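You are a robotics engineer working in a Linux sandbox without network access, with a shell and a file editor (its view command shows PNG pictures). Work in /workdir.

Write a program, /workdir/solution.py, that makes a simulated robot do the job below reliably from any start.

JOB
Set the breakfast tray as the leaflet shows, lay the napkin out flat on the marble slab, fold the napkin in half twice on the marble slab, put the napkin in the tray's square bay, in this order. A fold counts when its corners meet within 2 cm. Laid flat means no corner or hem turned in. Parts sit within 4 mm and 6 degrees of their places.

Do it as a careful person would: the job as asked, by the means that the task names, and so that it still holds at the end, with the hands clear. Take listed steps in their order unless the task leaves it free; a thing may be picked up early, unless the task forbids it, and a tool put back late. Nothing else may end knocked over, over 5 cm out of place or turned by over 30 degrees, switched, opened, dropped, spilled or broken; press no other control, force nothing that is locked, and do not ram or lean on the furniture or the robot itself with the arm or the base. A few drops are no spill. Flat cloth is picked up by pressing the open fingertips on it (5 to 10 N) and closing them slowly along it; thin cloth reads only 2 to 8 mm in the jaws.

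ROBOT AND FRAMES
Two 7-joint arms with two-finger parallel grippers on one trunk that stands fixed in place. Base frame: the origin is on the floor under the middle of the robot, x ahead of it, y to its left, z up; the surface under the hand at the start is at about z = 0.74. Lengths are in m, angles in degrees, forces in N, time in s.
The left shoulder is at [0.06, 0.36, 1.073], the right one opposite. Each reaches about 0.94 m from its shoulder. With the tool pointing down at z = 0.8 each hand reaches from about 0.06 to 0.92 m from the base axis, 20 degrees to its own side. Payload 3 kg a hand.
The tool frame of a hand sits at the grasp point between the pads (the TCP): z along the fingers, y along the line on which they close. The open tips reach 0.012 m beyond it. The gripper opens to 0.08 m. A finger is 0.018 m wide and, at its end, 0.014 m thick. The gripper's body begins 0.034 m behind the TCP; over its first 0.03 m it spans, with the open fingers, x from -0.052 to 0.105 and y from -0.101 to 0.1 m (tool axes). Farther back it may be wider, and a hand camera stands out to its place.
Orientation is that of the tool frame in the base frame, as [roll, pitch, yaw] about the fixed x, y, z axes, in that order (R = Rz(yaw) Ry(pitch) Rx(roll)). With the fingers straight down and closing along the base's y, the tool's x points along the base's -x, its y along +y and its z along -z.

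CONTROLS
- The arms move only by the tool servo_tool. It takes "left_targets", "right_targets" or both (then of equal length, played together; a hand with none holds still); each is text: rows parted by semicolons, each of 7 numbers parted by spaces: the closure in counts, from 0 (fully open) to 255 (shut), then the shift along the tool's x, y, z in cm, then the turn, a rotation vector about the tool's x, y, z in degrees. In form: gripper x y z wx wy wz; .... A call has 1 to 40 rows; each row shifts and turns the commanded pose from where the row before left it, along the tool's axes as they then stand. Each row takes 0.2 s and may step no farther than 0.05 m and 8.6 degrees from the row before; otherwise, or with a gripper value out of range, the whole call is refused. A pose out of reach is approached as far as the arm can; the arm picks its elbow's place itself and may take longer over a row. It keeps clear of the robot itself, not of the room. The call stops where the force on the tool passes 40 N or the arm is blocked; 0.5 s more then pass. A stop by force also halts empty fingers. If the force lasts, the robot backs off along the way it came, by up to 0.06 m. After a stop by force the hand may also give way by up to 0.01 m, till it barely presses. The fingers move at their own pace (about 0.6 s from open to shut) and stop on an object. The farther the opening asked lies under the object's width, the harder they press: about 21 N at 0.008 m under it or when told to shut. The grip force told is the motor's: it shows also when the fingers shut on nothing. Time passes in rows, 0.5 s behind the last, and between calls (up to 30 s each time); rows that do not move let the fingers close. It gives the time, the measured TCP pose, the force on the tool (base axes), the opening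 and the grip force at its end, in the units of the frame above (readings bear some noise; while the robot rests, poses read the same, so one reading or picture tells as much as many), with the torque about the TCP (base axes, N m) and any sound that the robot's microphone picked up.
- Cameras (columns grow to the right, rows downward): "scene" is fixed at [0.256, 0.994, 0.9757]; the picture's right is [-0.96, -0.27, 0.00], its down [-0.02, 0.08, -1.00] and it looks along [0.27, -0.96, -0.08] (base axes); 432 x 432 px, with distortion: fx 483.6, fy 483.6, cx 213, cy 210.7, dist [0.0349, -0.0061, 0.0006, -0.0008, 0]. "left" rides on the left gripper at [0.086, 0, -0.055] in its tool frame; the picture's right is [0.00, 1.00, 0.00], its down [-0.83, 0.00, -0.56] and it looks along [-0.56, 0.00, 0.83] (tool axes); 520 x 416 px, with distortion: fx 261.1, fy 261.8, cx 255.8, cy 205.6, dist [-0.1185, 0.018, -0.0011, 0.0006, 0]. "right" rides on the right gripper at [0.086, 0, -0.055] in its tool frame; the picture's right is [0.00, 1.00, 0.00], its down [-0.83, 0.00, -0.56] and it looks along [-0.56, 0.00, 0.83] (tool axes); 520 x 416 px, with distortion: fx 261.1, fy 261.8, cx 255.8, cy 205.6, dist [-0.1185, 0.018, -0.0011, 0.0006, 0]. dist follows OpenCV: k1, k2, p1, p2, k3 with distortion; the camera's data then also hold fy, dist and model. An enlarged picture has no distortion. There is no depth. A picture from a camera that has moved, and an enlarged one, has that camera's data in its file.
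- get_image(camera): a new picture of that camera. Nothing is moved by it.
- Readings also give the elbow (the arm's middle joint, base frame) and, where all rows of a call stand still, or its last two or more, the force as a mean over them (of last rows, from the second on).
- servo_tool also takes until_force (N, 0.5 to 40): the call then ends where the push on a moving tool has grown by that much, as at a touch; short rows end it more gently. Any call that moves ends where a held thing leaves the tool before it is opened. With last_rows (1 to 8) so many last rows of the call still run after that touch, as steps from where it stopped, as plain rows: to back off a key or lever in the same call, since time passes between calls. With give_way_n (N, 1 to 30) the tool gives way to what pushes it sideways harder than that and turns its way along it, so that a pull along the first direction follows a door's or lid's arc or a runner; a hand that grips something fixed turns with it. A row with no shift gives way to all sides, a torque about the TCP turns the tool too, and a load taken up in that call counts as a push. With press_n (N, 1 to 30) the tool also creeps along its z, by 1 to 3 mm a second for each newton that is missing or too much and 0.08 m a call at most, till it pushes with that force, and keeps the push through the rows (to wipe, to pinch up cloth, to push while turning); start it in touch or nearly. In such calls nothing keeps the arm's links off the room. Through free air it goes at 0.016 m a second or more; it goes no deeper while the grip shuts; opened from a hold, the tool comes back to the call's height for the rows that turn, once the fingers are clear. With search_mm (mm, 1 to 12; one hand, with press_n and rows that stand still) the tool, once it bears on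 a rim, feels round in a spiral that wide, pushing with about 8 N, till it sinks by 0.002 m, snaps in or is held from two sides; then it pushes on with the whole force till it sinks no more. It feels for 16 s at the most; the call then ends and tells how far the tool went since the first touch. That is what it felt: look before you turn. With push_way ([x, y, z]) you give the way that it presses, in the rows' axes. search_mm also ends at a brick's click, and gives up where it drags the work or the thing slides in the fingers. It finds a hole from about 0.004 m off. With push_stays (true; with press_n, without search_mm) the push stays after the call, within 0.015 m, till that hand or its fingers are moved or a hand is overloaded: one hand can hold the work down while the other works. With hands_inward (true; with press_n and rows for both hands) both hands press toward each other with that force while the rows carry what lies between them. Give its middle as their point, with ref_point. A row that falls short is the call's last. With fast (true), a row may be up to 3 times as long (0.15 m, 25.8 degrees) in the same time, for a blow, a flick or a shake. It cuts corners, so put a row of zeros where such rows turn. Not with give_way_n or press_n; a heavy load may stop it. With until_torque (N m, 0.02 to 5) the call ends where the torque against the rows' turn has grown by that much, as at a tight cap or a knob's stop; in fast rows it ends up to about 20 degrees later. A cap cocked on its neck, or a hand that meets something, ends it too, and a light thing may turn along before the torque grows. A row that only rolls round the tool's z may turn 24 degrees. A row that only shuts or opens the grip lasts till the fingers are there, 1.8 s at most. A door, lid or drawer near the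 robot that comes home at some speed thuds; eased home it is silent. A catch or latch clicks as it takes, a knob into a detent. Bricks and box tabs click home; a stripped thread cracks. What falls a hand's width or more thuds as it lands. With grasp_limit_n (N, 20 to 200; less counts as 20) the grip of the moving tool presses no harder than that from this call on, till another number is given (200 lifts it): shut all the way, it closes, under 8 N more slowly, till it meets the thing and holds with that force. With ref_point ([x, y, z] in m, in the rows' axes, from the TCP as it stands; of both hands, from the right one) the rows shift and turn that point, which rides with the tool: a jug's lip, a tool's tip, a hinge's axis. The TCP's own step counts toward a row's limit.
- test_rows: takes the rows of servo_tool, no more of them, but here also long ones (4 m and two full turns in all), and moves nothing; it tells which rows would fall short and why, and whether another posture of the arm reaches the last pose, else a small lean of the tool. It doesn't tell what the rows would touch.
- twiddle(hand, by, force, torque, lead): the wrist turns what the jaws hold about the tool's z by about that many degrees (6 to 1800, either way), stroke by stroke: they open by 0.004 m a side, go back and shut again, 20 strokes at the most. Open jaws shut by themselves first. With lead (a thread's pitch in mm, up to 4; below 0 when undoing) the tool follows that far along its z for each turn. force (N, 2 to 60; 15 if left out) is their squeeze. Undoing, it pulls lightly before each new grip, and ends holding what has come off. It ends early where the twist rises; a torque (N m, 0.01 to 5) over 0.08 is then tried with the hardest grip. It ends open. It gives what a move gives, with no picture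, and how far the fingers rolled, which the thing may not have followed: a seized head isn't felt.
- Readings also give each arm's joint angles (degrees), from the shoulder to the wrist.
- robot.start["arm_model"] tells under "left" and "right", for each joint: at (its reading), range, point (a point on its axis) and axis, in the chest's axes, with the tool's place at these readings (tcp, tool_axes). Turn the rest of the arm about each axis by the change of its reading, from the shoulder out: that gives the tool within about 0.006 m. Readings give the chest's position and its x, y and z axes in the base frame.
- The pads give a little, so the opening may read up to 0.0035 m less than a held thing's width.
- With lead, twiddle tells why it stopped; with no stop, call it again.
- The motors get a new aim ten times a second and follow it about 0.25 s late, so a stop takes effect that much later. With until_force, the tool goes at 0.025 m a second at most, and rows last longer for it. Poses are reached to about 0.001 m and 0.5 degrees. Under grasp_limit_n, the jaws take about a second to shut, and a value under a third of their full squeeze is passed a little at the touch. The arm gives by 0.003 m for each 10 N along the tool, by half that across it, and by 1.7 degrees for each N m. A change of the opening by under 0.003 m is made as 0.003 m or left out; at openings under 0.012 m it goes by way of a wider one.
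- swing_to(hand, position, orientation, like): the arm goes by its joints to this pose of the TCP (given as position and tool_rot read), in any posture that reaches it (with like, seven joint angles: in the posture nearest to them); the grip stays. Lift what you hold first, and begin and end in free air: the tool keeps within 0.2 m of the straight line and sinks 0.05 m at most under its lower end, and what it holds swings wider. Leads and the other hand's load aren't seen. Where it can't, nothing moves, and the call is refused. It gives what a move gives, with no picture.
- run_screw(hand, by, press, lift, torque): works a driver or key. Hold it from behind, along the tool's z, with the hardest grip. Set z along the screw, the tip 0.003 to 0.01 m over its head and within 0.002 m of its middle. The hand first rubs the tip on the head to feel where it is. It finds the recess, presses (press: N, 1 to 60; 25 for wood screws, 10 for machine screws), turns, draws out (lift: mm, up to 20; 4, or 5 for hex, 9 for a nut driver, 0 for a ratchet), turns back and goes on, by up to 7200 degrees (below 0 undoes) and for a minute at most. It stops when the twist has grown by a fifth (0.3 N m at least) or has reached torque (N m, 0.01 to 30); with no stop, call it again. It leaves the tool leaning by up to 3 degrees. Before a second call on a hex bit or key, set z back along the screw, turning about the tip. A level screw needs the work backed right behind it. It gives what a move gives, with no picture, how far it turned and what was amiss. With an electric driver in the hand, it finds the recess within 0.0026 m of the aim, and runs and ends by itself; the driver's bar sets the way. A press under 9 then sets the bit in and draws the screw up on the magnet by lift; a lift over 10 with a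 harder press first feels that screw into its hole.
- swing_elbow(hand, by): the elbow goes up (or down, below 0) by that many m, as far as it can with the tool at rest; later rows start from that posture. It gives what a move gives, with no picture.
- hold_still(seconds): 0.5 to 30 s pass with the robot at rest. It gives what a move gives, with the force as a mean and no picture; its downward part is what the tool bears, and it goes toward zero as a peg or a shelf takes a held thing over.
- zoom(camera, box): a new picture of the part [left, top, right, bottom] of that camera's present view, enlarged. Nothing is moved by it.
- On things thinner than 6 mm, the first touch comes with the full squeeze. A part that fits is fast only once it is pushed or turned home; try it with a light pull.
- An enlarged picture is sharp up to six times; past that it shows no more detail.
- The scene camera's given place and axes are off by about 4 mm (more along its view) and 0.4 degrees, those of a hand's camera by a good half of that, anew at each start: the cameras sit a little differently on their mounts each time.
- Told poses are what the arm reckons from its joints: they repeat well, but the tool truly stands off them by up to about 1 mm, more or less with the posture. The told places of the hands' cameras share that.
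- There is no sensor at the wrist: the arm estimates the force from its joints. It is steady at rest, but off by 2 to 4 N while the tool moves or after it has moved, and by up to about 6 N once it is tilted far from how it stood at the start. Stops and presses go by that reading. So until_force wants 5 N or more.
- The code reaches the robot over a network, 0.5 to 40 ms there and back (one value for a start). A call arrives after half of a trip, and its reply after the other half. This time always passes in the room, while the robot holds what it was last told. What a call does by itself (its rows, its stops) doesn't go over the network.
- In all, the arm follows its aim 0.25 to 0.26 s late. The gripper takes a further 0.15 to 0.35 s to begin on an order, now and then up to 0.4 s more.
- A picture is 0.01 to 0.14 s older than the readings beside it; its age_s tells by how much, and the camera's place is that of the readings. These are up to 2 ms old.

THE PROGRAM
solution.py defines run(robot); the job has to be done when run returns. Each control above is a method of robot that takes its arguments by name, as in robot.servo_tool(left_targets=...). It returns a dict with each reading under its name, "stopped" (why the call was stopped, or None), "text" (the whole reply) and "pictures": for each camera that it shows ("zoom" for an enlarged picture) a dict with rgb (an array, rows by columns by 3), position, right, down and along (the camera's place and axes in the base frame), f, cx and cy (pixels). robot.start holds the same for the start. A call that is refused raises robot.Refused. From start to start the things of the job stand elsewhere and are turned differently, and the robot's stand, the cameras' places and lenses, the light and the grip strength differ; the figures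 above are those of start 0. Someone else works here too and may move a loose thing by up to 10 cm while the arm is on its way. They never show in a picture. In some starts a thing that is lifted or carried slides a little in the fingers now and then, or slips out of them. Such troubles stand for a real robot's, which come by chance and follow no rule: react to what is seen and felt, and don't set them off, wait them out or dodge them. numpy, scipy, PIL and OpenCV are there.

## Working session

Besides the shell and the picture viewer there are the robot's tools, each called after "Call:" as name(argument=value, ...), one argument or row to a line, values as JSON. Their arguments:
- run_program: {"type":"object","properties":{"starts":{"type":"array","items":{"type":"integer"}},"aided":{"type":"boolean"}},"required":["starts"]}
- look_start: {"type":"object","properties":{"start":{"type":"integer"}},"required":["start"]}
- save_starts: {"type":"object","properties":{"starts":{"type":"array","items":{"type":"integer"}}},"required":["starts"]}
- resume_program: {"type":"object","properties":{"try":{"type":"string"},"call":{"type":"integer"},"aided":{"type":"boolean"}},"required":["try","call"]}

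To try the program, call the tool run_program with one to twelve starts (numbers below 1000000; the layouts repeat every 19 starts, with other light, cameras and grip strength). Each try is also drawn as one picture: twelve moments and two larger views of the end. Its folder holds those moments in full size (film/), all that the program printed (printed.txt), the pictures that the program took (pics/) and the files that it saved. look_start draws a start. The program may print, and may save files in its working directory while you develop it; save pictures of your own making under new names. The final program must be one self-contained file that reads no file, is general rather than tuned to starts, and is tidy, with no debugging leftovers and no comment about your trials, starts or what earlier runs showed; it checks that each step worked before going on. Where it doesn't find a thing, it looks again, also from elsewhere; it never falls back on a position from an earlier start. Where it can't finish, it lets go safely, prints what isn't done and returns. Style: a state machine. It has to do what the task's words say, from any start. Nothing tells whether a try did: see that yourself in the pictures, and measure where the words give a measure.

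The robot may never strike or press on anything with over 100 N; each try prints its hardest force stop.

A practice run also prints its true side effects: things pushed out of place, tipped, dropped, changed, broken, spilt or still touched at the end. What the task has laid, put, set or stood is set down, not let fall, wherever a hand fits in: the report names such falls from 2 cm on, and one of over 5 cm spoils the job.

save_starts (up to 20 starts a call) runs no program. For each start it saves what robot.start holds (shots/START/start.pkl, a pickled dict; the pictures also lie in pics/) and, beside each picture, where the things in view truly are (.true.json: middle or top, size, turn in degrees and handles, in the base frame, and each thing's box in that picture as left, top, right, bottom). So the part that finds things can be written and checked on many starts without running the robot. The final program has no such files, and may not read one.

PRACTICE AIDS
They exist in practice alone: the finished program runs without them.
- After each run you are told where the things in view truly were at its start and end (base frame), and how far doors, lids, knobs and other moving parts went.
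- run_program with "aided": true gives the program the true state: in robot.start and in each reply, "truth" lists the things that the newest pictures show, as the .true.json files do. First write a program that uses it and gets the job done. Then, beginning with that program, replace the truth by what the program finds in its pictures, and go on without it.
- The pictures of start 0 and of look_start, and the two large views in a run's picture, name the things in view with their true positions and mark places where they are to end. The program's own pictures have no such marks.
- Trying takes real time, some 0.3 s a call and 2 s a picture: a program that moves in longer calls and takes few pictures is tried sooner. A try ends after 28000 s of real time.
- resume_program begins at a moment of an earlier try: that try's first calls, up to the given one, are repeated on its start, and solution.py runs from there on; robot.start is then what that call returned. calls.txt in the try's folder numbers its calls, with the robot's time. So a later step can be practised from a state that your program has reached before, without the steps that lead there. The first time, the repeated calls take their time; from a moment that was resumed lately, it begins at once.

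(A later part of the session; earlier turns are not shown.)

```bash
cd /workdir && grep -v FOLD1 view/fc2.txt; cat dev/f2.py
```

```text
053_start191 FOLD2 gap   9/  7 off    4    6 ev 0.87 tip 0.90 [164. 167.]
053_start191 STOW2 gap   8/  6 off   26    4 ev 0.81 tip 0.74 [170. 171.]
053_start192 FOLD2 gap 192/192 off    2   30 ev -0.73 tip 0.84 [165. 174.]
053_start192 STOW2 gap 188/188 off   26   -7 ev -0.44 tip 0.72 [174. 168.]
053_start193 FOLD2 gap  24/ 24 off    2   14 ev 0.84 tip 0.53 [163. 172.]
053_start193 STOW2 gap  17/ 17 off    7   21 ev 0.81 tip 0.82 [174. 171.]
053_start194 FOLD2 gap  12/ 12 off   12    8 ev 0.85 tip 0.30 [163. 167.]
053_start194 STOW2 gap  24/ 24 off    8    3 ev 0.57 tip 0.73 [172. 177.]
053_start195 FOLD2 gap  12/ 11 off    6    9 ev 0.93 tip 0.52 [164. 171.]
053_start195 STOW2 gap  16/ 16 off   10   -2 ev 0.80 tip 0.84 [176. 174.]
053_start196 FOLD2 gap   9/  9 off    8    4 ev 0.90 tip 0.72 [166. 168.]
053_start196 STOW2 gap   8/  8 off    9   23 ev 0.81 tip 0.77 [172. 168.]
053_start197 FOLD2 gap   8/  7 off    6    5 ev 0.90 tip 0.83 [161. 166.]
053_start197 STOW2 gap  17/ 17 off    2    3 ev 0.61 tip 0.77 [168. 171.]
053_start198 FOLD2 gap  20/ 20 off   19   -2 ev 0.88 tip 0.42 [162. 171.]
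053_start198 STOW2 gap  25/ 25 off   11   28 ev 0.80 tip 0.58 [168. 184.]
053_start200 FOLD2 gap  27/ 27 off   14    9 ev 0.80 tip 0.56 [168. 169.]
053_start200 STOW2 gap  34/ 34 off   10   25 ev 0.85 tip 0.63 [186. 186.]
053_start201 FOLD2 gap  29/ 28 off    4   20 ev 0.83 tip 0.39 [164. 169.]
053_start201 STOW2 gap  23/ 23 off   11   17 ev 0.84 tip 0.44 [204. 172.]
053_start205 FOLD2 gap 200/200 off    3   19 ev -0.52 tip 0.79 [165. 167.]
053_start205 STOW2 gap 201/200 off   29    9 ev -0.16 tip 0.56 [167. 174.]
054_start190 FOLD2 gap  17/ 15 off    5    5 ev 0.88 tip 0.92 [160. 172.]
054_start190 STOW2 gap  15/ 15 off    1    0 ev 0.62 tip 0.84 [173. 167.]
054_start191 FOLD2 gap  11/ 10 off    7    6 ev 0.90 tip 0.81 [164. 166.]
054_start191 STOW2 gap  11/  9 off    9   21 ev 0.84 tip 0.79 [170. 168.]
054_start192 FOLD2 gap   7/  7 off    7    2 ev 0.89 tip 0.91 [166. 165.]
054_start193 FOLD2 gap  13/ 13 off   10    0 ev 0.84 tip 0.67 [162. 167.]
054_start193 STOW2 gap  16/ 15 off    4    2 ev 0.60 tip 0.81 [168. 170.]
054_start194 FOLD2 gap  13/ 13 off   11   -1 ev 0.89 tip 0.86 [165. 165.]
054_start194 STOW2 gap  17/ 15 off   11   23 ev 0.86 tip 0.73 [165. 171.]
054_start199 FOLD2 gap   9/  9 off    9    0 ev 0.91 tip 0.76 [164. 165.]
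054_start199 STOW2 gap  11/ 11 off    8   26 ev 0.90 tip 0.76 [165. 170.]
054_start200 FOLD2 gap  15/ 14 off    6    9 ev 0.94 tip 0.65 [162. 170.]
054_start200 STOW2 gap  13/ 11 off    9   21 ev 0.88 tip 0.80 [170. 166.]
054_start202 FOLD2 gap  28/ 28 off    3    5 ev 0.94 tip 0.94 [165. 180.]
054_start202 STOW2 gap  36/ 35 off   14    6 ev 0.71 tip 0.58 [183. 169.]
054_start205 FOLD2 gap  12/ 12 off    1    8 ev 0.81 tip 0.86 [162. 164.]
054_start205 STOW2 gap   8/  8 off   19    5 ev 0.87 tip 0.60 [167. 169.]
054_start207 FOLD2 gap  16/ 16 off    5    2 ev 0.87 tip 0.92 [162. 174.]
054_start207 STOW2 gap  16/ 16 off    7   -0 ev 0.70 tip 0.87 [177. 168.]
054_start208 FOLD2 gap  13/ 10 off    5    4 ev 0.86 tip 0.92 [163. 169.]
054_start208 STOW2 gap  10/  8 off   25    4 ev 0.87 tip 0.67 [170. 166.]
056_start190 FOLD2 gap 195/194 off    6   19 ev -0.51 tip 0.75 [166. 168.]
056_start194 FOLD2 gap  23/ 22 off    5   20 ev 0.90 tip 0.54 [164. 178.]
056_start195 FOLD2 gap  12/ 10 off    7    1 ev 0.83 tip 0.94 [166. 167.]
056_start195 STOW2 gap  10/  8 off    8    3 ev 0.83 tip 0.86 [168. 170.]
056_start196 FOLD2 gap 201/201 off    6   21 ev 0.03 tip 0.82 [164. 169.]
056_start197 FOLD2 gap  11/ 11 off    8    4 ev 0.89 tip 0.66 [160. 166.]
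056_start197 STOW2 gap  11/ 11 off   11    2 ev 0.85 tip 0.39 [167. 167.]
056_start197 STOW2 gap  11/ 11 off   11    2 ev 0.84 tip 0.39 [168. 167.]
056_start197 STOW2 gap  11/ 11 off   11    3 ev 0.85 tip 0.38 [168. 167.]
056_start197 STOW2 gap  11/ 11 off   11    2 ev 0.85 tip 0.39 [167. 167.]
056_start198 FOLD2 gap  11/ 11 off   14    0 ev 0.87 tip 0.49 [162. 165.]
056_start198 STOW2 gap  18/ 18 off   20    1 ev 0.87 tip 0.30 [171. 166.]
056_start198 STOW2 gap  18/ 18 off   20    1 ev 0.87 tip 0.30 [171. 166.]
056_start198 STOW2 gap  18/ 18 off   20    1 ev 0.86 tip 0.30 [171. 166.]
056_start198 STOW2 gap  18/ 18 off   20    1 ev 0.86 tip 0.29 [171. 166.]
056_start201 FOLD2 gap 194/194 off    5   20 ev -0.40 tip 0.60 [166. 167.]
056_start202 FOLD2 gap   9/  9 off    6    2 ev 0.91 tip 0.96 [162. 170.]
056_start202 STOW2 gap   9/  9 off    4    5 ev 0.82 tip 0.94 [168. 171.]
056_start202 STOW2 gap   9/  9 off    4    5 ev 0.83 tip 0.94 [166. 171.]
056_start204 FOLD2 gap  10/ 10 off   10    2 ev 0.90 tip 0.69 [164. 169.]
056_start204 STOW2 gap  13/ 13 off   14    2 ev 0.89 tip 0.31 [168. 168.]
056_start204 STOW2 gap  13/ 13 off   14    2 ev 0.89 tip 0.31 [168. 168.]
056_start204 STOW2 gap  13/ 13 off   15    2 ev 0.89 tip 0.31 [168. 168.]
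056_start204 STOW2 gap  13/ 13 off   14    2 ev 0.89 tip 0.32 [168. 168.]
056_start206 FOLD2 gap  10/  8 off    6    3 ev 0.92 tip 0.82 [164. 166.]
056_start206 STOW2 gap  10/  7 off    6    2 ev 0.85 tip 0.81 [192. 190.]
056_start208 FOLD2 gap   8/  6 off    5    2 ev 0.85 tip 0.95 [162. 168.]
056_start208 STOW2 gap   6/  3 off    8    1 ev 0.83 tip 0.94 [166. 171.]
056_start208 STOW2 gap   6/  3 off    4    4 ev 0.84 tip 0.95 [166. 170.]
056_start208 STOW2 gap   6/  3 off    5    1 ev 0.83 tip 0.94 [166. 171.]
057_start190 FOLD2 gap   8/  8 off    8    2 ev 0.93 tip 0.88 [165. 169.]
057_start190 STOW2 gap   8/  7 off    5    5 ev 0.83 tip 0.93 [168. 171.]
057_start198 FOLD2 gap  15/ 15 off   15   -1 ev 0.88 tip 0.51 [163. 169.]
057_start198 STOW2 gap  16/ 16 off   17   -0 ev 0.84 tip 0.35 [171. 170.]
057_start202 FOLD2 gap   5/  5 off    7   -0 ev 0.91 tip 0.94 [164. 164.]
057_start202 STOW2 gap   6/  6 off    5    1 ev 0.84 tip 0.94 [168. 167.]
057_start205 FOLD2 gap  20/ 18 off   17    3 ev 0.89 tip 0.44 [168. 163.]
057_start205 STOW2 gap  36/ 35 off   27    1 ev 0.83 tip 0.44 [175. 171.]
057_start206 FOLD2 gap  11/  9 off    8    0 ev 0.90 tip 0.90 [162. 164.]
057_start206 STOW2 gap  10/  8 off    7    1 ev 0.85 tip 0.84 [168. 168.]
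057_start207 FOLD2 gap  28/ 26 off    8    1 ev 0.74 tip 0.88 [162. 174.]
057_start207 STOW2 gap  27/ 26 off    8    2 ev 0.84 tip 0.83 [171. 176.]
057_start208 FOLD2 gap  24/ 24 off    5    7 ev 0.77 tip 0.60 [167. 168.]
058_start190 FOLD2 gap  17/ 14 off    2    1 ev 0.92 tip 0.96 [163. 170.]
058_start191 FOLD2 gap   8/  8 off    8    1 ev 0.90 tip 0.77 [166. 165.]
058_start191 STOW2 gap   6/  6 off   10    1 ev 0.83 tip 0.58 [169. 168.]
058_start194 FOLD2 gap  21/ 20 off    4    9 ev 0.90 tip 0.54 [162. 171.]
058_start194 STOW2 gap  17/ 16 off    4    9 ev 0.83 tip 0.46 [170. 171.]
058_start195 FOLD2 gap  18/ 16 off   10   15 ev 0.89 tip 0.40 [166. 174.]
058_start195 STOW2 gap  17/ 16 off   11   14 ev 0.85 tip 0.37 [171. 179.]
058_start196 FOLD2 gap   8/  8 off   10    1 ev 0.88 tip 0.67 [164. 165.]
058_start196 STOW2 gap   9/  9 off   14    6 ev 0.86 tip 0.29 [168. 168.]
058_start200 FOLD2 gap  13/ 13 off   11    8 ev 0.94 tip 0.31 [164. 171.]
058_start200 STOW2 gap  13/ 13 off    8    9 ev 0.86 tip 0.31 [171. 174.]
058_start203 FOLD2 gap  25/ 17 off   12   -1 ev 0.87 tip 0.84 [163. 168.]
058_start203 STOW2 gap  23/ 14 off    5    7 ev 0.82 tip 0.82 [172. 167.]
058_start205 FOLD2 gap  13/ 12 off   10    0 ev 0.89 tip 0.64 [162. 166.]
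058_start205 STOW2 gap  16/ 15 off   14    1 ev 0.86 tip 0.33 [169. 167.]
058_start207 FOLD2 gap  13/ 10 off    4    5 ev 0.89 tip 0.89 [161. 167.]
058_start207 STOW2 gap  11/  8 off    8    4 ev 0.83 tip 0.71 [166. 170.]
import sys,glob,re,numpy as np
def arr(l): return np.array(eval(re.search(r'\[\[.*\]\]',l)[0]))
f=lambda v:'(%s)'%' '.join('%3.0f'%(x*1000) for x in v)
R=[]
for d in sorted(x for a in sys.argv[1:] for x in glob.glob('/workdir/runs/%s_*'%a)):
    try: L=open(d+'/log.txt').read().split('\n')
    except OSError: continue
    ks=[i for i,l in enumerate(L) if l.startswith('NAP STOW2 [[')]
    if not ks: continue
    k=ks[0]; last=lambda p:arr([l for l in L[:k] if l.startswith(p)][-1])
    K,F,O,S=last('NAP k1'),last('NAP FOLD2'),last('NAP OFFER2'),arr(L[k])
    o=np.argsort(-K[:,2]); top,bot=o[:2],o[2:]
    # within the held pair the outer one (top after folding) was the lower layer of the strip
    K1=arr([l for l in L[:k] if l.startswith('NAP k1')][-2]); held1=set(np.argsort(-K1[:,2])[:2])
    t_in=[i for i in top if i in held1]; t_out=[i for i in top if i not in held1]; b_in=[i for i in bot if i in held1]; b_out=[i for i in bot if i not in held1]
    if len(t_in)!=1: continue
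    order=[b_in[0],t_in[0],t_out[0]]
    rot=lambda v:np.array([v[1],-v[0]])
    row=[(F[i]-F[b_out[0]])[:2] for i in order]+[rot((S[i]-S[b_out[0]])[:2]) for i in order]
    R.append(row); print(d[-12:],'fold',*map(f,row[:3]),' bay',*map(f,row[3:]))
R=np.array(R); print('mean',*map(f,R.mean(0))); print('sd  ',*map(f,R.std(0)))
```

```bash
cd /workdir && python3 dev/f2.py 054 056 057 058; cat dev/devlog.py | head -120
```

```text
054_start190 fold (  3   0) ( -9   9) ( -5   5)  bay (  2  -1) ( -8  10) ( -4   8)
054_start191 fold (  5   1) (  9  -4) (  4  -8)  bay (  3   2) (  7  -4) (  4  -7)
054_start192 fold (  2   5) (  3  -2) ( -1  -1)  bay (  1   5) (  2  -1) ( -3  -2)
054_start193 fold (  5   1) (  1  -4) ( -6  -5)  bay (  3   2) ( -5  -5) (-10  -6)
054_start194 fold ( -2   1) (  9  -5) (  0  -5)  bay ( -2  -0) (  7  -5) ( -8  -7)
054_start199 fold ( -1  -6) ( -1  -4) ( -7   1)  bay ( -1  -7) ( -1  -4) (-10  -1)
054_start200 fold ( -1  -2) (  2  -8) ( -2 -14)  bay (  0  -1) (  3  -7) ( -1 -11)
054_start202 fold (  4 -21) (  2 -22) ( -2   6)  bay (  3 -21) (  2 -22) (-11  11)
054_start205 fold (  3   0) (  2   1) (  6 -10)  bay (  2  -0) (  1   2) (  3  -6)
054_start207 fold (  4  -4) ( -3  10) ( -1   7)  bay (  1  -2) ( -7  12) ( -5  11)
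054_start208 fold (  4  -4) ( 10  -1) (  7  -3)  bay (  2  -4) (  5  -2) ( -3  -3)
056_start195 fold (  2  -4) (  6  -8) (  6  -7)  bay (  1  -2) (  5  -6) (  3  -6)
056_start197 fold (  0  -2) ( -2  -4) ( -8  -7)  bay (  0  -2) ( -1  -3) (-10  -4)
056_start198 fold ( -3   1) (  0   0) (-11   2)  bay ( -4   1) ( -1   1) (-18   4)
056_start202 fold (  6  -3) ( -1   3) (  1   2)  bay (  3  -0) ( -4   5) ( -3   5)
056_start204 fold ( -3   6) ( -2   5) ( -9   4)  bay ( -2   7) ( -2   6) (-12   5)
056_start206 fold ( -2   5) ( -1   5) ( -7   0)  bay ( -1   6) ( -1   5) ( -6   1)
056_start208 fold (  3   1) (  6   1) (  6   0)  bay (  1   2) (  0   2) ( -1   3)
057_start190 fold ( -2   3) (  0   5) ( -5   6)  bay ( -3   2) ( -1   5) ( -4   6)
057_start198 fold ( -3   8) (  8   3) ( -6   8)  bay ( -3   8) (  5   3) (-10   9)
057_start202 fold (  4   2) (  2   3) ( -1   4)  bay (  2   3) (  1   4) ( -1   6)
057_start205 fold ( -4  17) (  0  15) (-12  14)  bay ( -2  19) (-18  19) (-29  20)
057_start206 fold ( -1   5) (  1   0) ( -5  -3)  bay ( -2   4) (  1  -0) ( -5  -3)
057_start207 fold ( -8   8) (  9 -12) ( -8   8)  bay ( -8   8) (  6 -14) ( -8   8)
058_start190 fold ( -2   9) (  1   9) (-11   9)  bay ( -2   9) (  0  10) ( -9   9)
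058_start191 fold ( -2   0) (  5  -3) (  0  -4)  bay ( -1   1) (  4  -2) ( -2  -1)
058_start194 fold (  7  -4) ( 14 -14) (  8 -18)  bay (  3  -2) (  9 -11) (  5 -15)
058_start195 fold ( -2   0) (  6 -14) ( -2 -10)  bay ( -1  -0) (  6 -14) ( -1 -11)
058_start196 fold ( -2  -1) ( -2   2) ( -8   2)  bay ( -1  -0) (  0   1) ( -8  -3)
058_start200 fold ( -2   6) (  7  -4) ( -1  -4)  bay ( -2   6) (  6  -4) (  0  -3)
058_start203 fold ( -5   7) (  9   2) ( -8  -2)  bay ( -4   7) (  7  -0) ( -7  -2)
058_start205 fold (  0   0) (  2  -3) (-10  -5)  bay (  0  -0) (  2  -2) (-13  -5)
058_start207 fold (  3  -2) (  3  -8) (  2 -10)  bay (  2  -1) (  3  -7) ( -2  -8)
mean (  0   1) (  3  -1) ( -3  -1) ( -0   1) (  1  -1) ( -6   0)
sd   (  4   6) (  5   8) (  6   7) (  3   6) (  5   8) (  7   8)

# ---- dev only
import pickle as _pk, time as _time
_logf = open('log.txt', 'a')
np.set_printoptions(precision=4, suppress=True, linewidth=200)
NO_TRAY = globals().get('NO_TRAY', False)
def print(*a, end='\n'):
    _logf.write(' '.join(map(str, a)) + end); _logf.flush()
_N = [0]
def keep(name, view):
    _pk.dump(dict(pic=dict(rgb=view.rgb, f=view.focal[0], fy=view.focal[1], cx=view.middle[0], cy=view.middle[1], dist=view.dist, position=view.told_position,
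        right=view.told_axes[:, 0], down=view.told_axes[:, 1], along=view.told_axes[:, 2]), tool=view.tool, opening=view.opening, cw=(view.correction, view.white)), open(name + '.pkl', 'wb'))
    return view
import itertools as _it
COUNT = _it.count(100)
_run = run
def run(robot):
    import traceback
    global VARIANT
    VARIANT = VARIANTS(robot) if 'VARIANTS' in globals() else int(abs(robot.start['pictures']['scene']['position'][0]) * 1e4) if 'scene' in robot.start.get('pictures', {}) else 0
    try:
        _run(robot)
    except Exception:
        print('CRASH', traceback.format_exc())
_SEQ = _it.count(0)
_SC = {}
def snap(robot, tag, picture=True):
    if 'p' not in _SC: _SC['p'] = robot.get_image(camera='scene')['pictures']['scene']
    p = _SC['p']; c = _SC.get('S', np.array([.57, 0])); d = np.array([c[0] - .05, c[1] - .04, .8]) - p['position']
    w = d @ p['along']; x = p['cx'] + p['f'] * (d @ p['right']) / w; y = p['cy'] + p['f'] * (d @ p['down']) / w; r = p['f'] * .27 / w
    H, W = p['rgb'].shape[:2]
    r = robot.zoom(camera='scene', box=[int(max(x - r, 0)), int(max(y - .8 * r, 0)), int(min(x + r, W)), int(min(y + .8 * r, H))])
    cv2.imwrite(f's{next(_SEQ):02d}_{tag.split()[0]}.png', r['pictures']['zoom']['rgb'][..., ::-1])
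    for t in r.get('truth', []):
        if 'tray' in t['name'] and 'centre' in t:
            if norm(np.subtract(_SC.setdefault('tray', t['centre']), t['centre'])) > .0015: print('TRAYMOVED', tag, _SC['tray'], t['centre']); _SC['tray'] = t['centre']
    for t in r.get('truth', []):
        if t['name'] == 'napkin':
            print('NAP', tag, t['own_corners'], t['lies_open'], t['top_z']); return np.array(t['own_corners'])
    print('NAP', tag)
def note(view, corners=(), tag='c'):
    n = next(_SEQ); keep(f'v{n:02d}_{tag}', view); _pk.dump([tuple(c) for c in corners], open(f'c{n:02d}.pkl', 'wb'))
    print(f'  v{n:02d}', *['%d%d %.2f (%.3f %.3f %.0f)' % (*(c.kind or (9, 9)), c.score, *c.frame) for c in corners])
def fingers(n, hand, tag):
    a = n.arms; t = a.measured(hand)
    note(a.zoom(hand, t[:3] + box_points((-.01, .01), (-.03, .03), (-.01, .03)) @ axes(t).T), (), tag)
def report(robot, tag):
    T = snap(robot, tag)
    if T is not None:
        pairs = sorted((norm(T[i] - T[j]) * 1000, norm((T[i] - T[j])[:2]) * 1000) for i in range(4) for j in range(i))
        print('PAIRS', tag, ' '.join('%.0f/%.0f' % p for p in pairs), 'z', np.round((T[:, 2] - TABLE) * 1000))
def watch(job, state):
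    if state.name in 'SPREAD SMOOTH TURN HANG_OUT MIDDLE OFFER FOLD STOW CENTRE FREE_NAPKIN'.split():
        report(job.arms.robot, state.name + str(job.napkin.folds or 0))
def intool(n, tag):
    a = n.arms; T = snap(a.robot, tag)
    for h in HANDS if T is not None else ():
        m = a.measured(h); r = (T - m[:3]) @ axes(m) * 1000
        print('  intool', h, a.opening(h), *[np.round(x, 1) for x in r if norm(x) < 45])
NM={'blue coffee beaker':'beaker','small honey pot':'honey pot','yellow egg cup':'egg cup','boiled egg':'egg','salt shaker':'salt shaker','pepper shaker':'pepper shaker','green butter pot':'butter pot','wooden egg rest':'egg rest'}
def truth(robot, name):
    r = robot.get_image(camera='scene')
    for t in r.get('truth', []):
        if NM.get(t['name']) == name: print('  TRUTH', {k: v for k, v in t.items() if k != 'box'})
```

```bash
cd /workdir && cat dev/f1.py; python3 dev/f1.py 1 056 057 058
```

```text
import sys,glob,re,numpy as np
def arr(l): return np.array(eval(re.search(r'\[\[.*\]\]',l)[0]))
nums=lambda s:[float(x) for x in re.findall(r'-?\d+\.?\d*(?:e-?\d+)?',s)]
fold=sys.argv[1]
f=lambda v:'(%s)'%' '.join('%3.0f'%(x*1000) for x in v)
for d in sorted(x for a in sys.argv[2:] for x in glob.glob('/workdir/runs/%s_*'%a)):
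    try: L=open(d+'/log.txt').read().split('\n')
    except OSError: continue
    for i,l in enumerate(L):
        if l.startswith('== FOLD '):
            blk=[]
            for x in L[i+1:]:
                if x.startswith('=='): break
                blk.append(x)
            g=lambda p:[x for x in blk if x.startswith(p)]
            if not g('NAP FOLD'+fold) or '[[' not in g('NAP FOLD'+fold)[0]: continue
            K=arr(g('NAP k1')[0]); E=arr(g('NAP end')[-1]); F=arr(g('NAP FOLD')[0])
            top=np.argsort(-K[:,2])[:2]; bot=np.argsort(-K[:,2])[2:]
            top=top[np.argsort(-K[top,1])]; bot=bot[np.argsort(-K[bot,1])]
            vs=[nums(x.split('(')[1]) for x in blk if re.match(r'  v\d+ \d\d .*\(',x)]
            car=[nums(x) for x in g('  carry')][-1]
            hands=[np.array(car[0:2]),np.array(car[5:7])]
            out=[]
            for s in (0,1):
                t,b=top[s],bot[s]
                out.append('gap%s est%s z%2.0f drawn%s inhand%s rel%s'%(f((F[t]-F[b])[:2]),f(np.array(vs[s][:2])-K[b,:2]),(K[b,2]-.74)*1000,f((F[b]-K[b])[:2]),f(E[t,:2]-hands[s]),f((F[t]-E[t])[:2])))
            print(d[-12:].replace('_start',' '),' || '.join(out))
056 190 gap(  1   9) est(  5  -1) z 5 drawn(  3  -1) inhand( -0  15) rel( 22  -6) || gap(-10  -2) est( -3   5) z 7 drawn( 11  -4) inhand(  0 -10) rel( 29  -3)
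056 194 gap(  4   1) est(  6  -4) z 6 drawn(  7   0) inhand(  1  16) rel( 27  -4) || gap( -6  -9) est( 10  -7) z14 drawn( 20  -3) inhand( -1 -10) rel( 29  -3)
056 194 gap( -3  15) est(  3   0) z 6 drawn( 11   0) inhand( -0  19) rel( 27   0) || gap( 18  11) est( 15   2) z12 drawn(  3  -5) inhand(  0  -2) rel( 28   5)
056 195 gap(  3  -2) est(  9  -2) z11 drawn(  8  -2) inhand( -0   5) rel( 27  -6) || gap( -4  -2) est(  3   3) z 2 drawn( 13  -6) inhand( -2 -13) rel( 32  -1)
056 196 gap( -3   9) est(  2   5) z13 drawn(  8   3) inhand( -1  14) rel( 29  -2) || gap(  3   0) est(  1  -3) z10 drawn(  0  -2) inhand(  0  -1) rel( 30  -3)
056 196 gap(  2   5) est(  4   2) z 6 drawn(  8   1) inhand( -0  13) rel( 30 -10) || gap(  9   4) est(  4   3) z10 drawn(  1  -3) inhand( -0   7) rel( 30  -7)
056 197 gap(  7  -2) est(  6  -6) z11 drawn(  2   2) inhand( -1  11) rel( 27   0) || gap( -2  -1) est(  1   5) z 5 drawn( 10  -3) inhand(  0 -16) rel( 31   3)
056 198 gap(  0   8) est(  5   6) z12 drawn(  5   2) inhand(  0  10) rel( 26   0) || gap(  0   2) est( -3  -2) z10 drawn(  2  -1) inhand(  0  -4) rel( 30  -3)
056 201 gap(  1  11) est(  7   2) z 1 drawn( 11   4) inhand(  0  13) rel( 27   1) || gap( 17   6) est( 12   1) z12 drawn(  1   0) inhand( -0  -2) rel( 31   5)
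056 201 gap( -3   7) est(  8  -1) z 4 drawn( 13  -1) inhand(  0  19) rel( 27   0) || gap(  5   5) est(  4  -2) z 1 drawn(  9  -1) inhand(  1 -11) rel( 30   5)
056 202 gap(  4  -8) est(  8  -2) z 9 drawn(  9   1) inhand( -0   4) rel( 27  -7) || gap(-10 -10) est(  7   1) z12 drawn( 20  -2) inhand( -1 -16) rel( 29  -2)
056 204 gap(  3   3) est(  6  -1) z12 drawn( 12   0) inhand( -1  15) rel( 33  -7) || gap(  7   1) est(  0   5) z 4 drawn(  4  -2) inhand( -0 -12) rel( 32   0)
056 206 gap(  7  -1) est(  7  -2) z 6 drawn(  2   1) inhand( -0  10) rel( 27   0) || gap(  6   1) est(  1   4) z 6 drawn(  3  -1) inhand(  0 -14) rel( 28   4)
056 208 gap(  3  -3) est(  9   1) z 8 drawn( 13   2) inhand(  0   1) rel( 25   0) || gap(-17  -3) est( 16   5) z14 drawn( 20  -4) inhand(  0 -15) rel(  8   4)
057 190 gap(  2  -3) est(  6   5) z 7 drawn(  7   1) inhand( -1   5) rel( 23  -4) || gap(  4   1) est( 10  -1) z13 drawn( 11  -4) inhand(  1 -10) rel( 28  -1)
057 192 gap(  5  -1) est(  5  -2) z 5 drawn(  4   1) inhand(  1   5) rel( 28   1) || gap( -2  -2) est( -1   2) z 5 drawn(  4   1) inhand(  0 -15) rel( 27   7)
057 195 gap(  9  -2) est(  4   2) z 2 drawn(  1   1) inhand( -0   3) rel( 30   0) || gap(  7  -4) est( 11   2) z13 drawn(  9  -4) inhand( -1 -13) rel( 28   0)
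057 196 gap(  0   2) est(  2   2) z 9 drawn(  5   1) inhand(  0  14) rel( 26  -1) || gap(  1  -1) est(  1  -2) z10 drawn(  5  -2) inhand( -0 -12) rel( 28   0)
057 198 gap( -4  11) est(  4  11) z14 drawn( 14   4) inhand( -0  16) rel( 28  -1) || gap(  9   3) est(  8   0) z11 drawn(  4   0) inhand( -0 -10) rel( 26   2)
057 201 gap( 11   1) est(  7  -2) z 1 drawn(  3  -1) inhand( -0  18) rel( 30  -8) || gap( 12   1) est(  6   0) z 8 drawn(  3  -3) inhand(  0 -11) rel( 32   1)
057 202 gap( -1   1) est(  3   4) z 9 drawn(  9   1) inhand( -0  12) rel( 31  -5) || gap(  1  -5) est( -3   0) z 1 drawn(  4  -3) inhand( -0 -13) rel( 32  -5)
057 203 gap(-19  15) est( -1   8) z 3 drawn(  1   1) inhand( -0  13) rel(  6  -2) || gap( 14   1) est(  4  -3) z 5 drawn(  0   0) inhand(  0  -2) rel( 33   3)
057 203 gap(-14  -2) est( -2   5) z 9 drawn(  7   4) inhand(  0  -1) rel( 20   4) || gap(  9   0) est(  9  -3) z 5 drawn(  4   0) inhand(  0  -8) rel( 24   6)
057 205 gap(  3   5) est(  1   2) z 1 drawn(  4   2) inhand( -0   3) rel( 29   5) || gap( 16   2) est( 10   2) z 5 drawn(  0  -1) inhand( -0  -8) rel( 30   7)
057 206 gap(  8   1) est(  6  -1) z 5 drawn(  3   0) inhand( -1  13) rel( 29  -2) || gap(  5   2) est(  4   7) z 5 drawn(  5  -2) inhand( -0 -14) rel( 31  -1)
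057 207 gap( -2  12) est(  3   7) z 8 drawn(  5  -2) inhand( -2  13) rel( 26  -4) || gap(  7   8) est(  3  -3) z 1 drawn(  6  -1) inhand(  1  -5) rel( 33  10)
057 208 gap(  6  -5) est(  7   1) z13 drawn(  8   1) inhand(  1   9) rel( 29  -5) || gap(  2 -11) est(  5  -3) z14 drawn(  8  -3) inhand(  0 -17) rel( 25  -1)
058 190 gap( 12   8) est( 18  -4) z 6 drawn(  9  -2) inhand(  0  18) rel( 28  -8) || gap( 11   0) est(  9   5) z 8 drawn(  2  -2) inhand(  0  -7) rel( 30  -2)
058 191 gap( -1   2) est(  0   3) z 3 drawn(  4   0) inhand( -0  11) rel( 26  -2) || gap(  0  -1) est(  0   0) z10 drawn(  3  -3) inhand(  1 -13) rel( 29  -2)
058 194 gap(  5   1) est(  6  -3) z 6 drawn(  1   0) inhand(  1  12) rel( 26  -4) || gap( -5 -13) est(  8  -3) z21 drawn( 18  -2) inhand( -0 -14) rel( 27   1)
058 195 gap( -3   5) est(  2   2) z13 drawn(  4   6) inhand( -1   5) rel( 27   0) || gap(  0   1) est(  8  12) z 5 drawn(  8  -6) inhand( -0 -16) rel( 27   3)
058 196 gap(  1   5) est(  5   3) z11 drawn(  5   2) inhand( -1  15) rel( 29  -2) || gap(  0   1) est(  0   0) z10 drawn(  0   0) inhand(  0  -6) rel( 29  -3)
058 200 gap(  4   5) est(  7   4) z12 drawn(  8   2) inhand( -1  15) rel( 33  -3) || gap(  5   1) est(  6   4) z15 drawn(  9  -5) inhand( -1 -14) rel( 34   0)
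058 201 gap( -7  -4) est( -3   1) z 5 drawn(  3   3) inhand(  0  -3) rel( 26   8) || gap(  5   7) est(  1   3) z 1 drawn(  1   1) inhand(  0  -7) rel( 31   5)
058 203 gap( -5   6) est(  0  -2) z 5 drawn(  5  -1) inhand(  0  12) rel( 25  -3) || gap(  8   5) est(  5  -1) z 5 drawn(  1  -1) inhand( -0  -6) rel( 32   7)
058 205 gap(  6  10) est(  8   4) z 1 drawn(  1   1) inhand(  0  10) rel( 26   1) || gap( -1  -2) est( -2   1) z 1 drawn(  2   0) inhand(  0 -10) rel( 29   2)
058 207 gap(  3   0) est(  5  -6) z 8 drawn(  0   1) inhand(  1  10) rel( 27   1) || gap( -2  -5) est( -2   2) z 2 drawn(  6  -1) inhand(  1 -15) rel( 32   3)
058 208 gap(  2   3) est(  1  -1) z 1 drawn(  3   1) inhand(  1  12) rel( 28  -5) || gap( -1   8) est(  5   1) z 3 drawn(  3  -1) inhand(  1   9) rel( 19   0)
```

```bash
cd /workdir && grep -v -E '^NAP|^PAIRS|^  v[0-9]' runs/058_start192/log.txt | cut -c1-190 | sed -n 1,75p; cat src/40_room.py
```

```text
== LOOK_ROUND 0.0
slab [ 0.5433 -0.0595  0.    ] 0.36009790277573245 [ 0.5353 -0.4024  0.    ] 0.5491059458144025 [ 0.7282 -0.0575  1.2526] 0.4741774760417037
== CALIBRATE 7.8
  elbow right [17.2, -8.4, 21.5, 142.1, -28.1, 32.7, -108.9] 18.2 -> [17.2, -8.4, 21.5, 142.1, -28.1, 32.7, -108.9] 19.0 [ 0.1 -0.5  0.4  0.   0.1 -0. ]
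calib right 4 [-0.0001 -0.0007 -0.0024 -0.0066 -0.0007 -0.0074 -0.0014 -0.0003 -0.0001] [0.1328 0.1293]
  elbow left [20.2, 7.1, 29.9, 123.6, -36.4, 43.5, -95.1] 45.2 -> [20.2, 7.1, 29.9, 123.6, -36.4, 43.5, -95.1] 46.0 [-0.2  0.  -0.6  0.1  0.   0. ]
calib left 4 [ 0.0002 -0.0021 -0.0074 -0.0011 -0.0016 -0.0037 -0.0008 -0.0002  0.0001] [0.1161 0.1233]
== FIND_PARTS 50.8
  survey egg cup [0.8065 0.2242 0.74  ] 0.57
  survey honey pot [0.626  0.3466 0.74  ] 0.52
  survey pepper shaker [0.4341 0.189  0.74  ] 0.52
  survey beaker [0.6714 0.1866 0.74  ] 0.5
  survey salt shaker [0.6087 0.2022 0.74  ] 0.45
  survey butter pot [0.3761 0.278  0.74  ] 0.44
  survey egg [0.5133 0.1784 0.74  ] 0.42
  survey egg rest [0.5086 0.3202 0.74  ] 0.37
  elbow left [20.8, 7.6, 13.5, 141.6, -25.4, 45.8, -35.4] 70.3 -> [20.8, 7.6, 13.5, 141.6, -25.4, 45.8, -35.4] 71.1 [-0.8  0.2 -0.4  0.1 -0.1  0.4]
  elbow left [19.9, 17.0, 11.0, 127.6, -26.9, 49.7, -39.2] 81.3 -> [19.9, 17.0, 11.0, 127.6, -26.9, 49.7, -39.2] 82.1 [-0.8  0.3 -0.4  0.  -0.1  0.2]
  elbow left [18.3, 26.7, 6.5, 112.2, -26.5, 53.1, -47.3] 92.6 -> [18.3, 26.7, 6.5, 112.2, -26.5, 53.1, -47.3] 93.4 [-0.7  0.4 -1.1  0.  -0.1  0.2]
SHORT left [ 0.0015  0.0086 -0.013   0.87    0.0147  3.3729] [  0.6106   0.2393   0.87   -90.685   20.1828  -1.7746] ['left_joint angles: [11.6, 24.7, 4.3, 117.9, -28.3, 48.3, -53.3]']
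  elbow left [17.9, 36.0, 7.0, 96.5, -26.3, 58.8, -50.4] 104.2 -> [17.9, 36.0, 7.0, 96.5, -26.3, 58.8, -50.4] 105.0 [-0.9 -0.3  0.4 -0.2 -0.1 -0.2]
HARD 116.1 {} stopped in row 14 (left hand): the force on the tool passed its limit at 40 N (the readings are from after the stop); the commanded pose is now the me
sweep the left hand was stopped on its way (stopped in row 14 (left hand): the force on the tool passed its limit at 40 N (the readings are from after the stop); the commanded pose is now th
== READ_NAPKIN 116.1
  elbow right [5.5, 3.9, 27.0, 108.4, 3.4, 76.5, 31.5] 128.7 -> [5.5, 3.9, 27.0, 108.4, 3.4, 76.5, 31.5] 129.5 [-2.4  0.5 -1.   0.  -0.2 -0.3]
  sheet (array([-0.0514, -0.0567, -1.5782]), array([0.2163, 0.2004]), np.float64(0.746))
== SPREAD 129.5
  pair 2.0
  take right Corner(frame=array([ 0.5399, -0.2213, 72.0553]), kind=None, score=np.float64(0.8383661483866791))
  PINCH right [  0.5335  -0.2087   0.752  207.0553  -0.       0.    ] 0.7541 0.0022
    width 0.0022
  take left Corner(frame=array([  0.3917,  -0.0324, 266.8205]), kind=(0, 1), score=np.float32(0.97488815))
SHORT left [-0.0013  0.0138  0.0381  4.1666  0.1972  0.6633] [   0.398    -0.0448    0.83   -183.1795   -0.832   -14.9769] ['left_joint angles: [38.2, 13.0, 10.1, 138.8, -35.3, 21.9, -99.0]'
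Trouble while laying the napkin flat: the left hand was stopped on its way (fell short).
== FREE_NAPKIN 157.3
== READ_NAPKIN 177.9
  elbow right [-1.7, 4.0, 34.1, 108.4, 3.3, 76.3, 31.5] 183.8 -> [-1.7, 4.0, 34.1, 108.4, 3.3, 76.3, 31.5] 184.6 [-1.4  0.5  0.9  0.1  0.3 -0.4]
  sheet (array([-0.0495, -0.0643,  0.3967]), array([0.216 , 0.2115]), np.float64(0.75))
== SPREAD 184.6
  pair 0.98
  take right Corner(frame=array([ 0.4234, -0.202 ,  6.4398]), kind=None, score=np.float64(0.3377659574468085))
  elbow right [-10.8, 9.0, 32.2, 154.0, -14.7, 18.9, 73.3] 190.0 -> [-10.8, 9.0, 32.2, 154.0, -14.7, 18.9, 73.3] 190.8 [ 0.2  0.8 -0.1  0.3  0.1 -0.1]
  PINCH right [  0.4322  -0.191    0.752  -38.5602  -0.       0.    ] 0.7538 0.0085
    width 0.0022
  take left Corner(frame=array([   0.6058,   -0.0587, -204.72  ]), kind=None, score=np.float64(0.4957422360604896))
  PINCH left [   0.592   -0.06     0.752 -114.72    -0.       0.   ] 0.7541 0.0038
    width 0.0029
  carry (array([  0.4421,   0.0632,   1.1   , -90.3998]), 0.0029) (array([ 0.4451, -0.1455,  1.0996, 90.0998]), 0.0022) 
  half 0.13535531943739781 [ 0.8 -1.5 -1.3] [ 0.1  3.4 -0.1]
  back -0.28
  carry (array([0.6241, 0.0923, 0.7747, 0.    ]), 0.0029) (array([ 0.6242, -0.1713,  0.7725,  0.3004]), 0.0022) 
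  carry (array([ 0.6639,  0.0922,  0.7575, -0.1   ]), 0.0029) (array([ 0.6633, -0.1703,  0.7554, -0.1995]), 0.0022) 
== READ_NAPKIN 244.6
  sheet (array([ 0.097 , -0.01  , 17.4641]), array([0.2117, 0.3078]), np.float64(0.602))
== SPREAD 255.4
  pair 1.84
  take right Corner(frame=array([ 0.6655, -0.2254, 48.2976]), kind=None, score=np.float64(0.5895854229306566))
  PINCH right [  0.6647  -0.2113   0.752  183.2976   0.8628 -14.9752] 0.7557 0.0022
    width 0.0022
  take left Corner(frame=array([  0.4984,   0.0465, 283.4584]), kind=(0, 1), score=np.float32(0.9771638))
  PINCH left [   0.5137    0.028     0.752  -122.9868   -0.        0.    ] 0.7528 0.0038
    width 0.002
  carry (array([  0.4424,   0.0787,   1.0996, -90.2001]), 0.002) (array([ 0.4448, -0.1608,  1.0997, 90.1   ]), 0.0022) 
  half 0.15685498079436305 [ 0.3 -0.7 -0.8] [-0.9  1.5  1.8]
  back -0.28
  carry (array([0.6241, 0.1197, 0.7742, 0.    ]), 0.0022) (array([ 0.6251, -0.1852,  0.7739, -0.0998]), 0.0022) 
  carry (array([ 0.6639,  0.1207,  0.7567, -0.1   ]), 0.0022) (array([ 0.6652, -0.1851,  0.7579, -0.1   ]), 0.0022) 
== READ_NAPKIN 311.7
  elbow left [-1.2, -26.2, -25.9, 143.0, -13.0, 61.5, -18.5] 317.9 -> [-17.5, -24.0, -10.7, 143.2, -5.3, 60.4, -24.8] 319.1 [ 0.3  0.1  0.1 -0.1  0.3 -0. ]
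  sheet (array([ 0.071 , -0.0312, 19.799 ]), array([0.3175, 0.3104]), np.float64(0.715))
== SPREAD 323.2
  take right Corner(frame=array([ 0.5225, -0.2471, 23.0998]), kind=None, score=np.float64(0.8125817769077943))
  PINCH right [  0.5278  -0.2339   0.752  158.0998  -0.       0.    ] 0.7541 0.0022
    width 0.0022
  carry (array([ 0.575 , -0.1905,  0.7575, 45.1998]), 0.0022) 
# ---------------------------------------------------------------- the room and the way through it

def box_skin(x, y, z, gap=0.011):
    ticks = [np.linspace(*side, int(abs(side[1] - side[0]) / gap) + 2) for side in (x, y, z)]
    points = np.stack(np.meshgrid(*ticks, indexing="ij"), -1)
    inner = np.zeros(points.shape[:3], bool)
    inner[1:-1, 1:-1, 1:-1] = True
    return points[~inner]


PALM = np.concatenate([box_skin((-0.027, 0.027), (-0.102, 0.102), (-0.065, -0.034), 0.008),
                       box_skin((-0.033, 0.033), (-0.102, 0.102), (-0.11, -0.065)),
                       box_skin((-0.053, -0.027), (-0.018, 0.018), (-0.085, -0.046), 0.008),
                       box_skin((0.075, 0.112), (-0.015, 0.015), (-0.09, -0.05), 0.008),
                       box_skin((0.03, 0.075), (-0.006, 0.006), (-0.1, -0.068)),
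                       box_skin((-0.055, 0.055), (-0.095, 0.095), (-0.16, -0.11), 0.02),
                       box_skin((-0.06, 0.06), (-0.06, 0.06), (-0.28, -0.16), 0.02)])


def hand_points(opening):
    """The skin of a hand in its tool frame."""
    finger = np.concatenate([box_skin((-0.009, 0.009), (0, 0.015), (-0.01, TIP), 0.008),
                             box_skin((-0.011, 0.011), (0, 0.022), (-0.023, -0.01), 0.008),
                             box_skin((-0.012, 0.012), (0, 0.028), (-0.034, -0.023), 0.008)]) + [0, opening / 2, 0]
    return np.concatenate([PALM, finger, finger * [1, -1, 1]])


def arm_strain(hand, p):
    """Zero where the arm is at ease in this pose; it grows as the arm is stretched or folded, to 1 at its limit."""
    stretch = norm(p[:3] - 0.21 * axes(p)[:, 2] - lift(SHOULDER[hand], 1.073))
    folded = norm(p[:2] - 0.3 * axes(p)[:2, 2] - SHOULDER[hand])
    return max((stretch - 0.72) / 0.08, (0.38 - folded) / 0.13, 0.0)


class Room:
    """Where the things stand, and the heights that a hand has to stay above."""

    CELL = 0.0025
    LOW, HIGH = np.array([0.1, -0.9]), np.array([1.15, 0.9])
    MARGINS = (0.003, 0.006, 0.01, 0.015, 0.022)
    WALL = 0.393

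    def __init__(self):
        self.slab = self.tray = self.leaflet = None
        self.parts = {}
        self.napkin, self.napkin_height = np.zeros((0, 2)), 0.055
        self.busy_hand = np.zeros((0, 3))
        self.grid = make_grid(self.LOW, self.HIGH, self.CELL)
        self.relief = {}

    def on_slab(self, x=0.0, y=0.0):
        return to_world(self.slab, [x, y])

    def cells(self, points):
        index = np.round((points[..., :2] - self.LOW) / self.CELL).astype(int)
        return tuple(np.clip(index[..., i], 0, self.grid.shape[i] - 1) for i in (0, 1))

    def under_leaflet(self, points, margin=0.0):
        x, y = np.moveaxis(to_frame(self.leaflet, points[..., :2]), -1, 0)
        return (x > -margin) & (x < LEAFLET_DEPTH + margin) & (np.abs(y) < LEAFLET_WIDTH / 2 + margin)

    def chart(self, without=()):
        """Draws the heights anew, leaving out the named things."""
        top = np.full(self.grid.shape[:2], TABLE, np.float32)

        def raise_to(where, z):
            np.maximum(top, np.where(where, z, 0), out=top)

        x, y = np.moveaxis(to_frame(self.slab, self.grid), -1, 0)
        beside = (y > 0.475) | (y < -0.49)
        raise_to(beside & (x > -0.2), TABLE + 0.075)
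        raise_to(beside & (x > 0.1), np.minimum(TABLE + (x - 0.1) * 1.88, 1.01))
        x, y = np.moveaxis(to_frame(self.leaflet, self.grid), -1, 0)
        raise_to(self.under_leaflet(self.grid), TABLE + np.minimum(x / LEAFLET_RISE[0], LEAFLET_FACE) * LEAFLET_RISE[2])
        x, y = np.abs(np.moveaxis(to_frame(self.tray, self.grid), -1, 0))
        on_tray = (x < TRAY[0] / 2) & (y < TRAY[1] / 2)
        in_bay = np.abs(to_frame(self.tray, self.grid) - BAY).max(-1) < BAY_SIDE / 2
        raise_to(on_tray, np.where(in_bay, TRAY_FLOOR, DECK))
        raise_to(on_tray & (x > TRAY[0] / 2 - 0.01) & (y < 0.042), 0.773)
        if "napkin" not in without:
            cloth = np.zeros(top.shape, np.uint8)
            cloth[self.cells(self.napkin)] = 1
            raise_to(cv2.dilate(cloth, np.ones((3, 3))) > 0, TABLE + self.napkin_height)
        hand = np.zeros_like(top)
        np.maximum.at(hand, self.cells(self.busy_hand), self.busy_hand[:, 2])
        raise_to(True, cv2.morphologyEx(hand, cv2.MORPH_CLOSE, np.ones((9, 9))))
        for name, (foot, axis) in self.parts.items():
            if name not in without:
                shape = SHAPES[name]
                along = np.linspace(0, shape.height, 12)
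                for h, r in zip(along, shape.radius_at(along)):
                    centre = foot + axis * h
                    patch = tuple(slice(max(i - 13, 0), i + 14) for i in self.cells(centre))
                    disc = norm(self.grid[patch] - centre[:2]) < r + 0.001
                    top[patch] = np.maximum(top[patch], disc * (centre[2] + r * norm(axis[:2])))
        for margin in self.MARGINS:
            size = 2 * round(margin / self.CELL) + 1
            self.relief[margin] = cv2.dilate(top, cv2.getStructuringElement(cv2.MORPH_ELLIPSE, (size, size)))

    def headroom(self, p, skin, margin):
        """How far a hand's skin at this pose is above whatever lies within that margin of it."""
        points = p[:3] + skin @ axes(p).T
        return np.min(points[:, 2] - self.relief[margin][self.cells(points)])

    def off_wall(self, p, skin):
        return self.slab[0] + self.WALL - p[0] - np.max(skin @ axes(p)[0])

    def clearance(self, p, skin):
        """The widest of the margins that the hand keeps at this pose."""
        return next((m for m in self.MARGINS[::-1]
                     if self.off_wall(p, skin) > m and self.headroom(p, skin, m) > min(m, 0.004)), 0.0)

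    def routes(self, start, goal, skin, floor):
        """Ways from one pose to another that skim over everything, the lowest and shortest first."""
        middle = (start + goal) / 2
        vias = [[]] + [[np.append(self.on_slab(x, y), middle[2:])] for x in (-0.17, -0.08, 0.0, 0.08)
                       for y in to_frame(self.slab, middle[:2])[1] + np.array([-0.1, 0.0, 0.1])]
        vias += [[np.append(middle[:2], start[2:])], [np.append(middle[:2], goal[2:])]]
        found = []
        for via in vias:
            track = [start]
            for a, b in zip([start, *via], [*via, goal]):
                n = int(max(norm((b - a)[:2]) / 0.023, norm((b - a)[3:]) / 7)) + 1
                track += list(np.linspace(a, b, n + 1)[1:])
            track = np.array(track)
            gaps = [self.off_wall(p, skin) for p in track]
            if min(gaps) < min(0.015, gaps[0], gaps[-1]) - 0.001:
                continue
            need = np.array([p[2] - self.headroom(p, skin, 0.022) + 0.011 for p in track])
            need = ndimage.maximum_filter1d(np.maximum(need, floor), 3)
            run = np.append(0, np.cumsum(norm(np.diff(track[:, :2], axis=0)) + 1e-4))
            need[[0, -1]] = np.maximum(need[[0, -1]], [start[2], goal[2]])
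            track[:, 2] = np.max(need - 0.8 * np.abs(run - run[:, None]), 1)
            if floor > TABLE + 0.11:
                track[:, 2] = np.maximum(track[:, 2], np.linspace(start[2], goal[2], len(track)))
            cost = np.sum(track[:, 2] - floor + 0.012)
            found.append((cost, [track[0], *track, track[-1], goal] if track[0, 2] > start[2] + 0.004 else [*track[1:], goal]))
        return [path for _, path in sorted(found, key=lambda item: item[0])]


class Cell:
    """The arms in the room: moves that keep clear of things, and looks at them."""

    CRUISE = TABLE + 0.13

    def __init__(self, robot):
        self.arms, self.room = Arms(robot), Room()

    @staticmethod
    def parking(hand):
        return pose((0.42, 0.56 * SIDE[hand]), 1.07, 0)

    def travel(self, hand, goal, skin=None, floor=CRUISE):
        """Takes a hand to the goal over everything charted. False where the arm has no way there."""
        arms = self.arms
        if not wrist_allows(hand, goal):
            return False
        if skin is None:
            skin = hand_points(max(arms.opening(hand), OPEN * (1 - arms.closure[hand] / 255)))
        for path in self.room.routes(arms.aim[hand], goal, skin, floor)[:4]:
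            stride, highest = max(3, len(path) // 10), np.argmax([p[2] for p in path])
            if arms.reaches({hand: path[highest % stride:-1:stride] + [goal]}):
                stopped = arms.move(hand, *path, step=0.03, settle=2)
                if stopped:
                    raise Trouble(f"the {hand} hand was stopped on its way ({stopped})")
                arms.raise_elbow(hand)
                return True
        return False

    def park(self, hand):
        """Takes the hand out of the way and the arm to its usual posture."""
        arms, goal = self.arms, self.parking(hand)
        if norm((arms.aim[hand] - goal)[:3]) > 0.02:
            self.room.chart()
            if not self.travel(hand, goal):
                x, y, z, yaw = arms.aim[hand][:4]
                arms.move(hand, at_height(arms.aim[hand], max(z, TABLE + 0.1)), pose((max(x, 0.4), y), 1.05, yaw))
                arms.swing(hand, goal)
            elif arms.twist(hand) > 30:
                arms.swing(hand, goal)

    @contextlib.contextmanager
    def keeping_off(self, hand):
        """Charts that hand for as long as the other one works beside it."""
        p = self.arms.aim[hand]
        self.room.busy_hand = p[:3] + hand_points(0) @ axes(p).T
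        self.room.chart()
        try:
            yield
        finally:
            self.room.busy_hand = np.zeros((0, 3))
            self.room.chart()

    def view(self, hand, target, distance, yaw, slant):
        """A picture of the target from about that direction, or None where the arm cannot get there."""
        self.park(OTHER[hand])
        self.arms.set_opening(hand, OPEN)
        for nearer, flatter, turn in ((1, 0, 0), (1, 12, 0), (0.85, 20, 0), (0.85, 12, 25), (0.85, 12, -25)):
            p = viewpoint(target, distance * nearer, yaw + turn, slant + flatter)
            if self.room.clearance(p, hand_points(OPEN)) > 0.02 and self.travel(hand, p):
                return self.arms.look(hand)
        return None

    def views(self, hand, *spots):
        """Pictures of slab places, each given as x, y, distance, yaw and slant."""
        views = [self.view(hand, self.room.on_slab(x, y), *way) for x, y, *way in spots]
        return [view for view in views if view]
```

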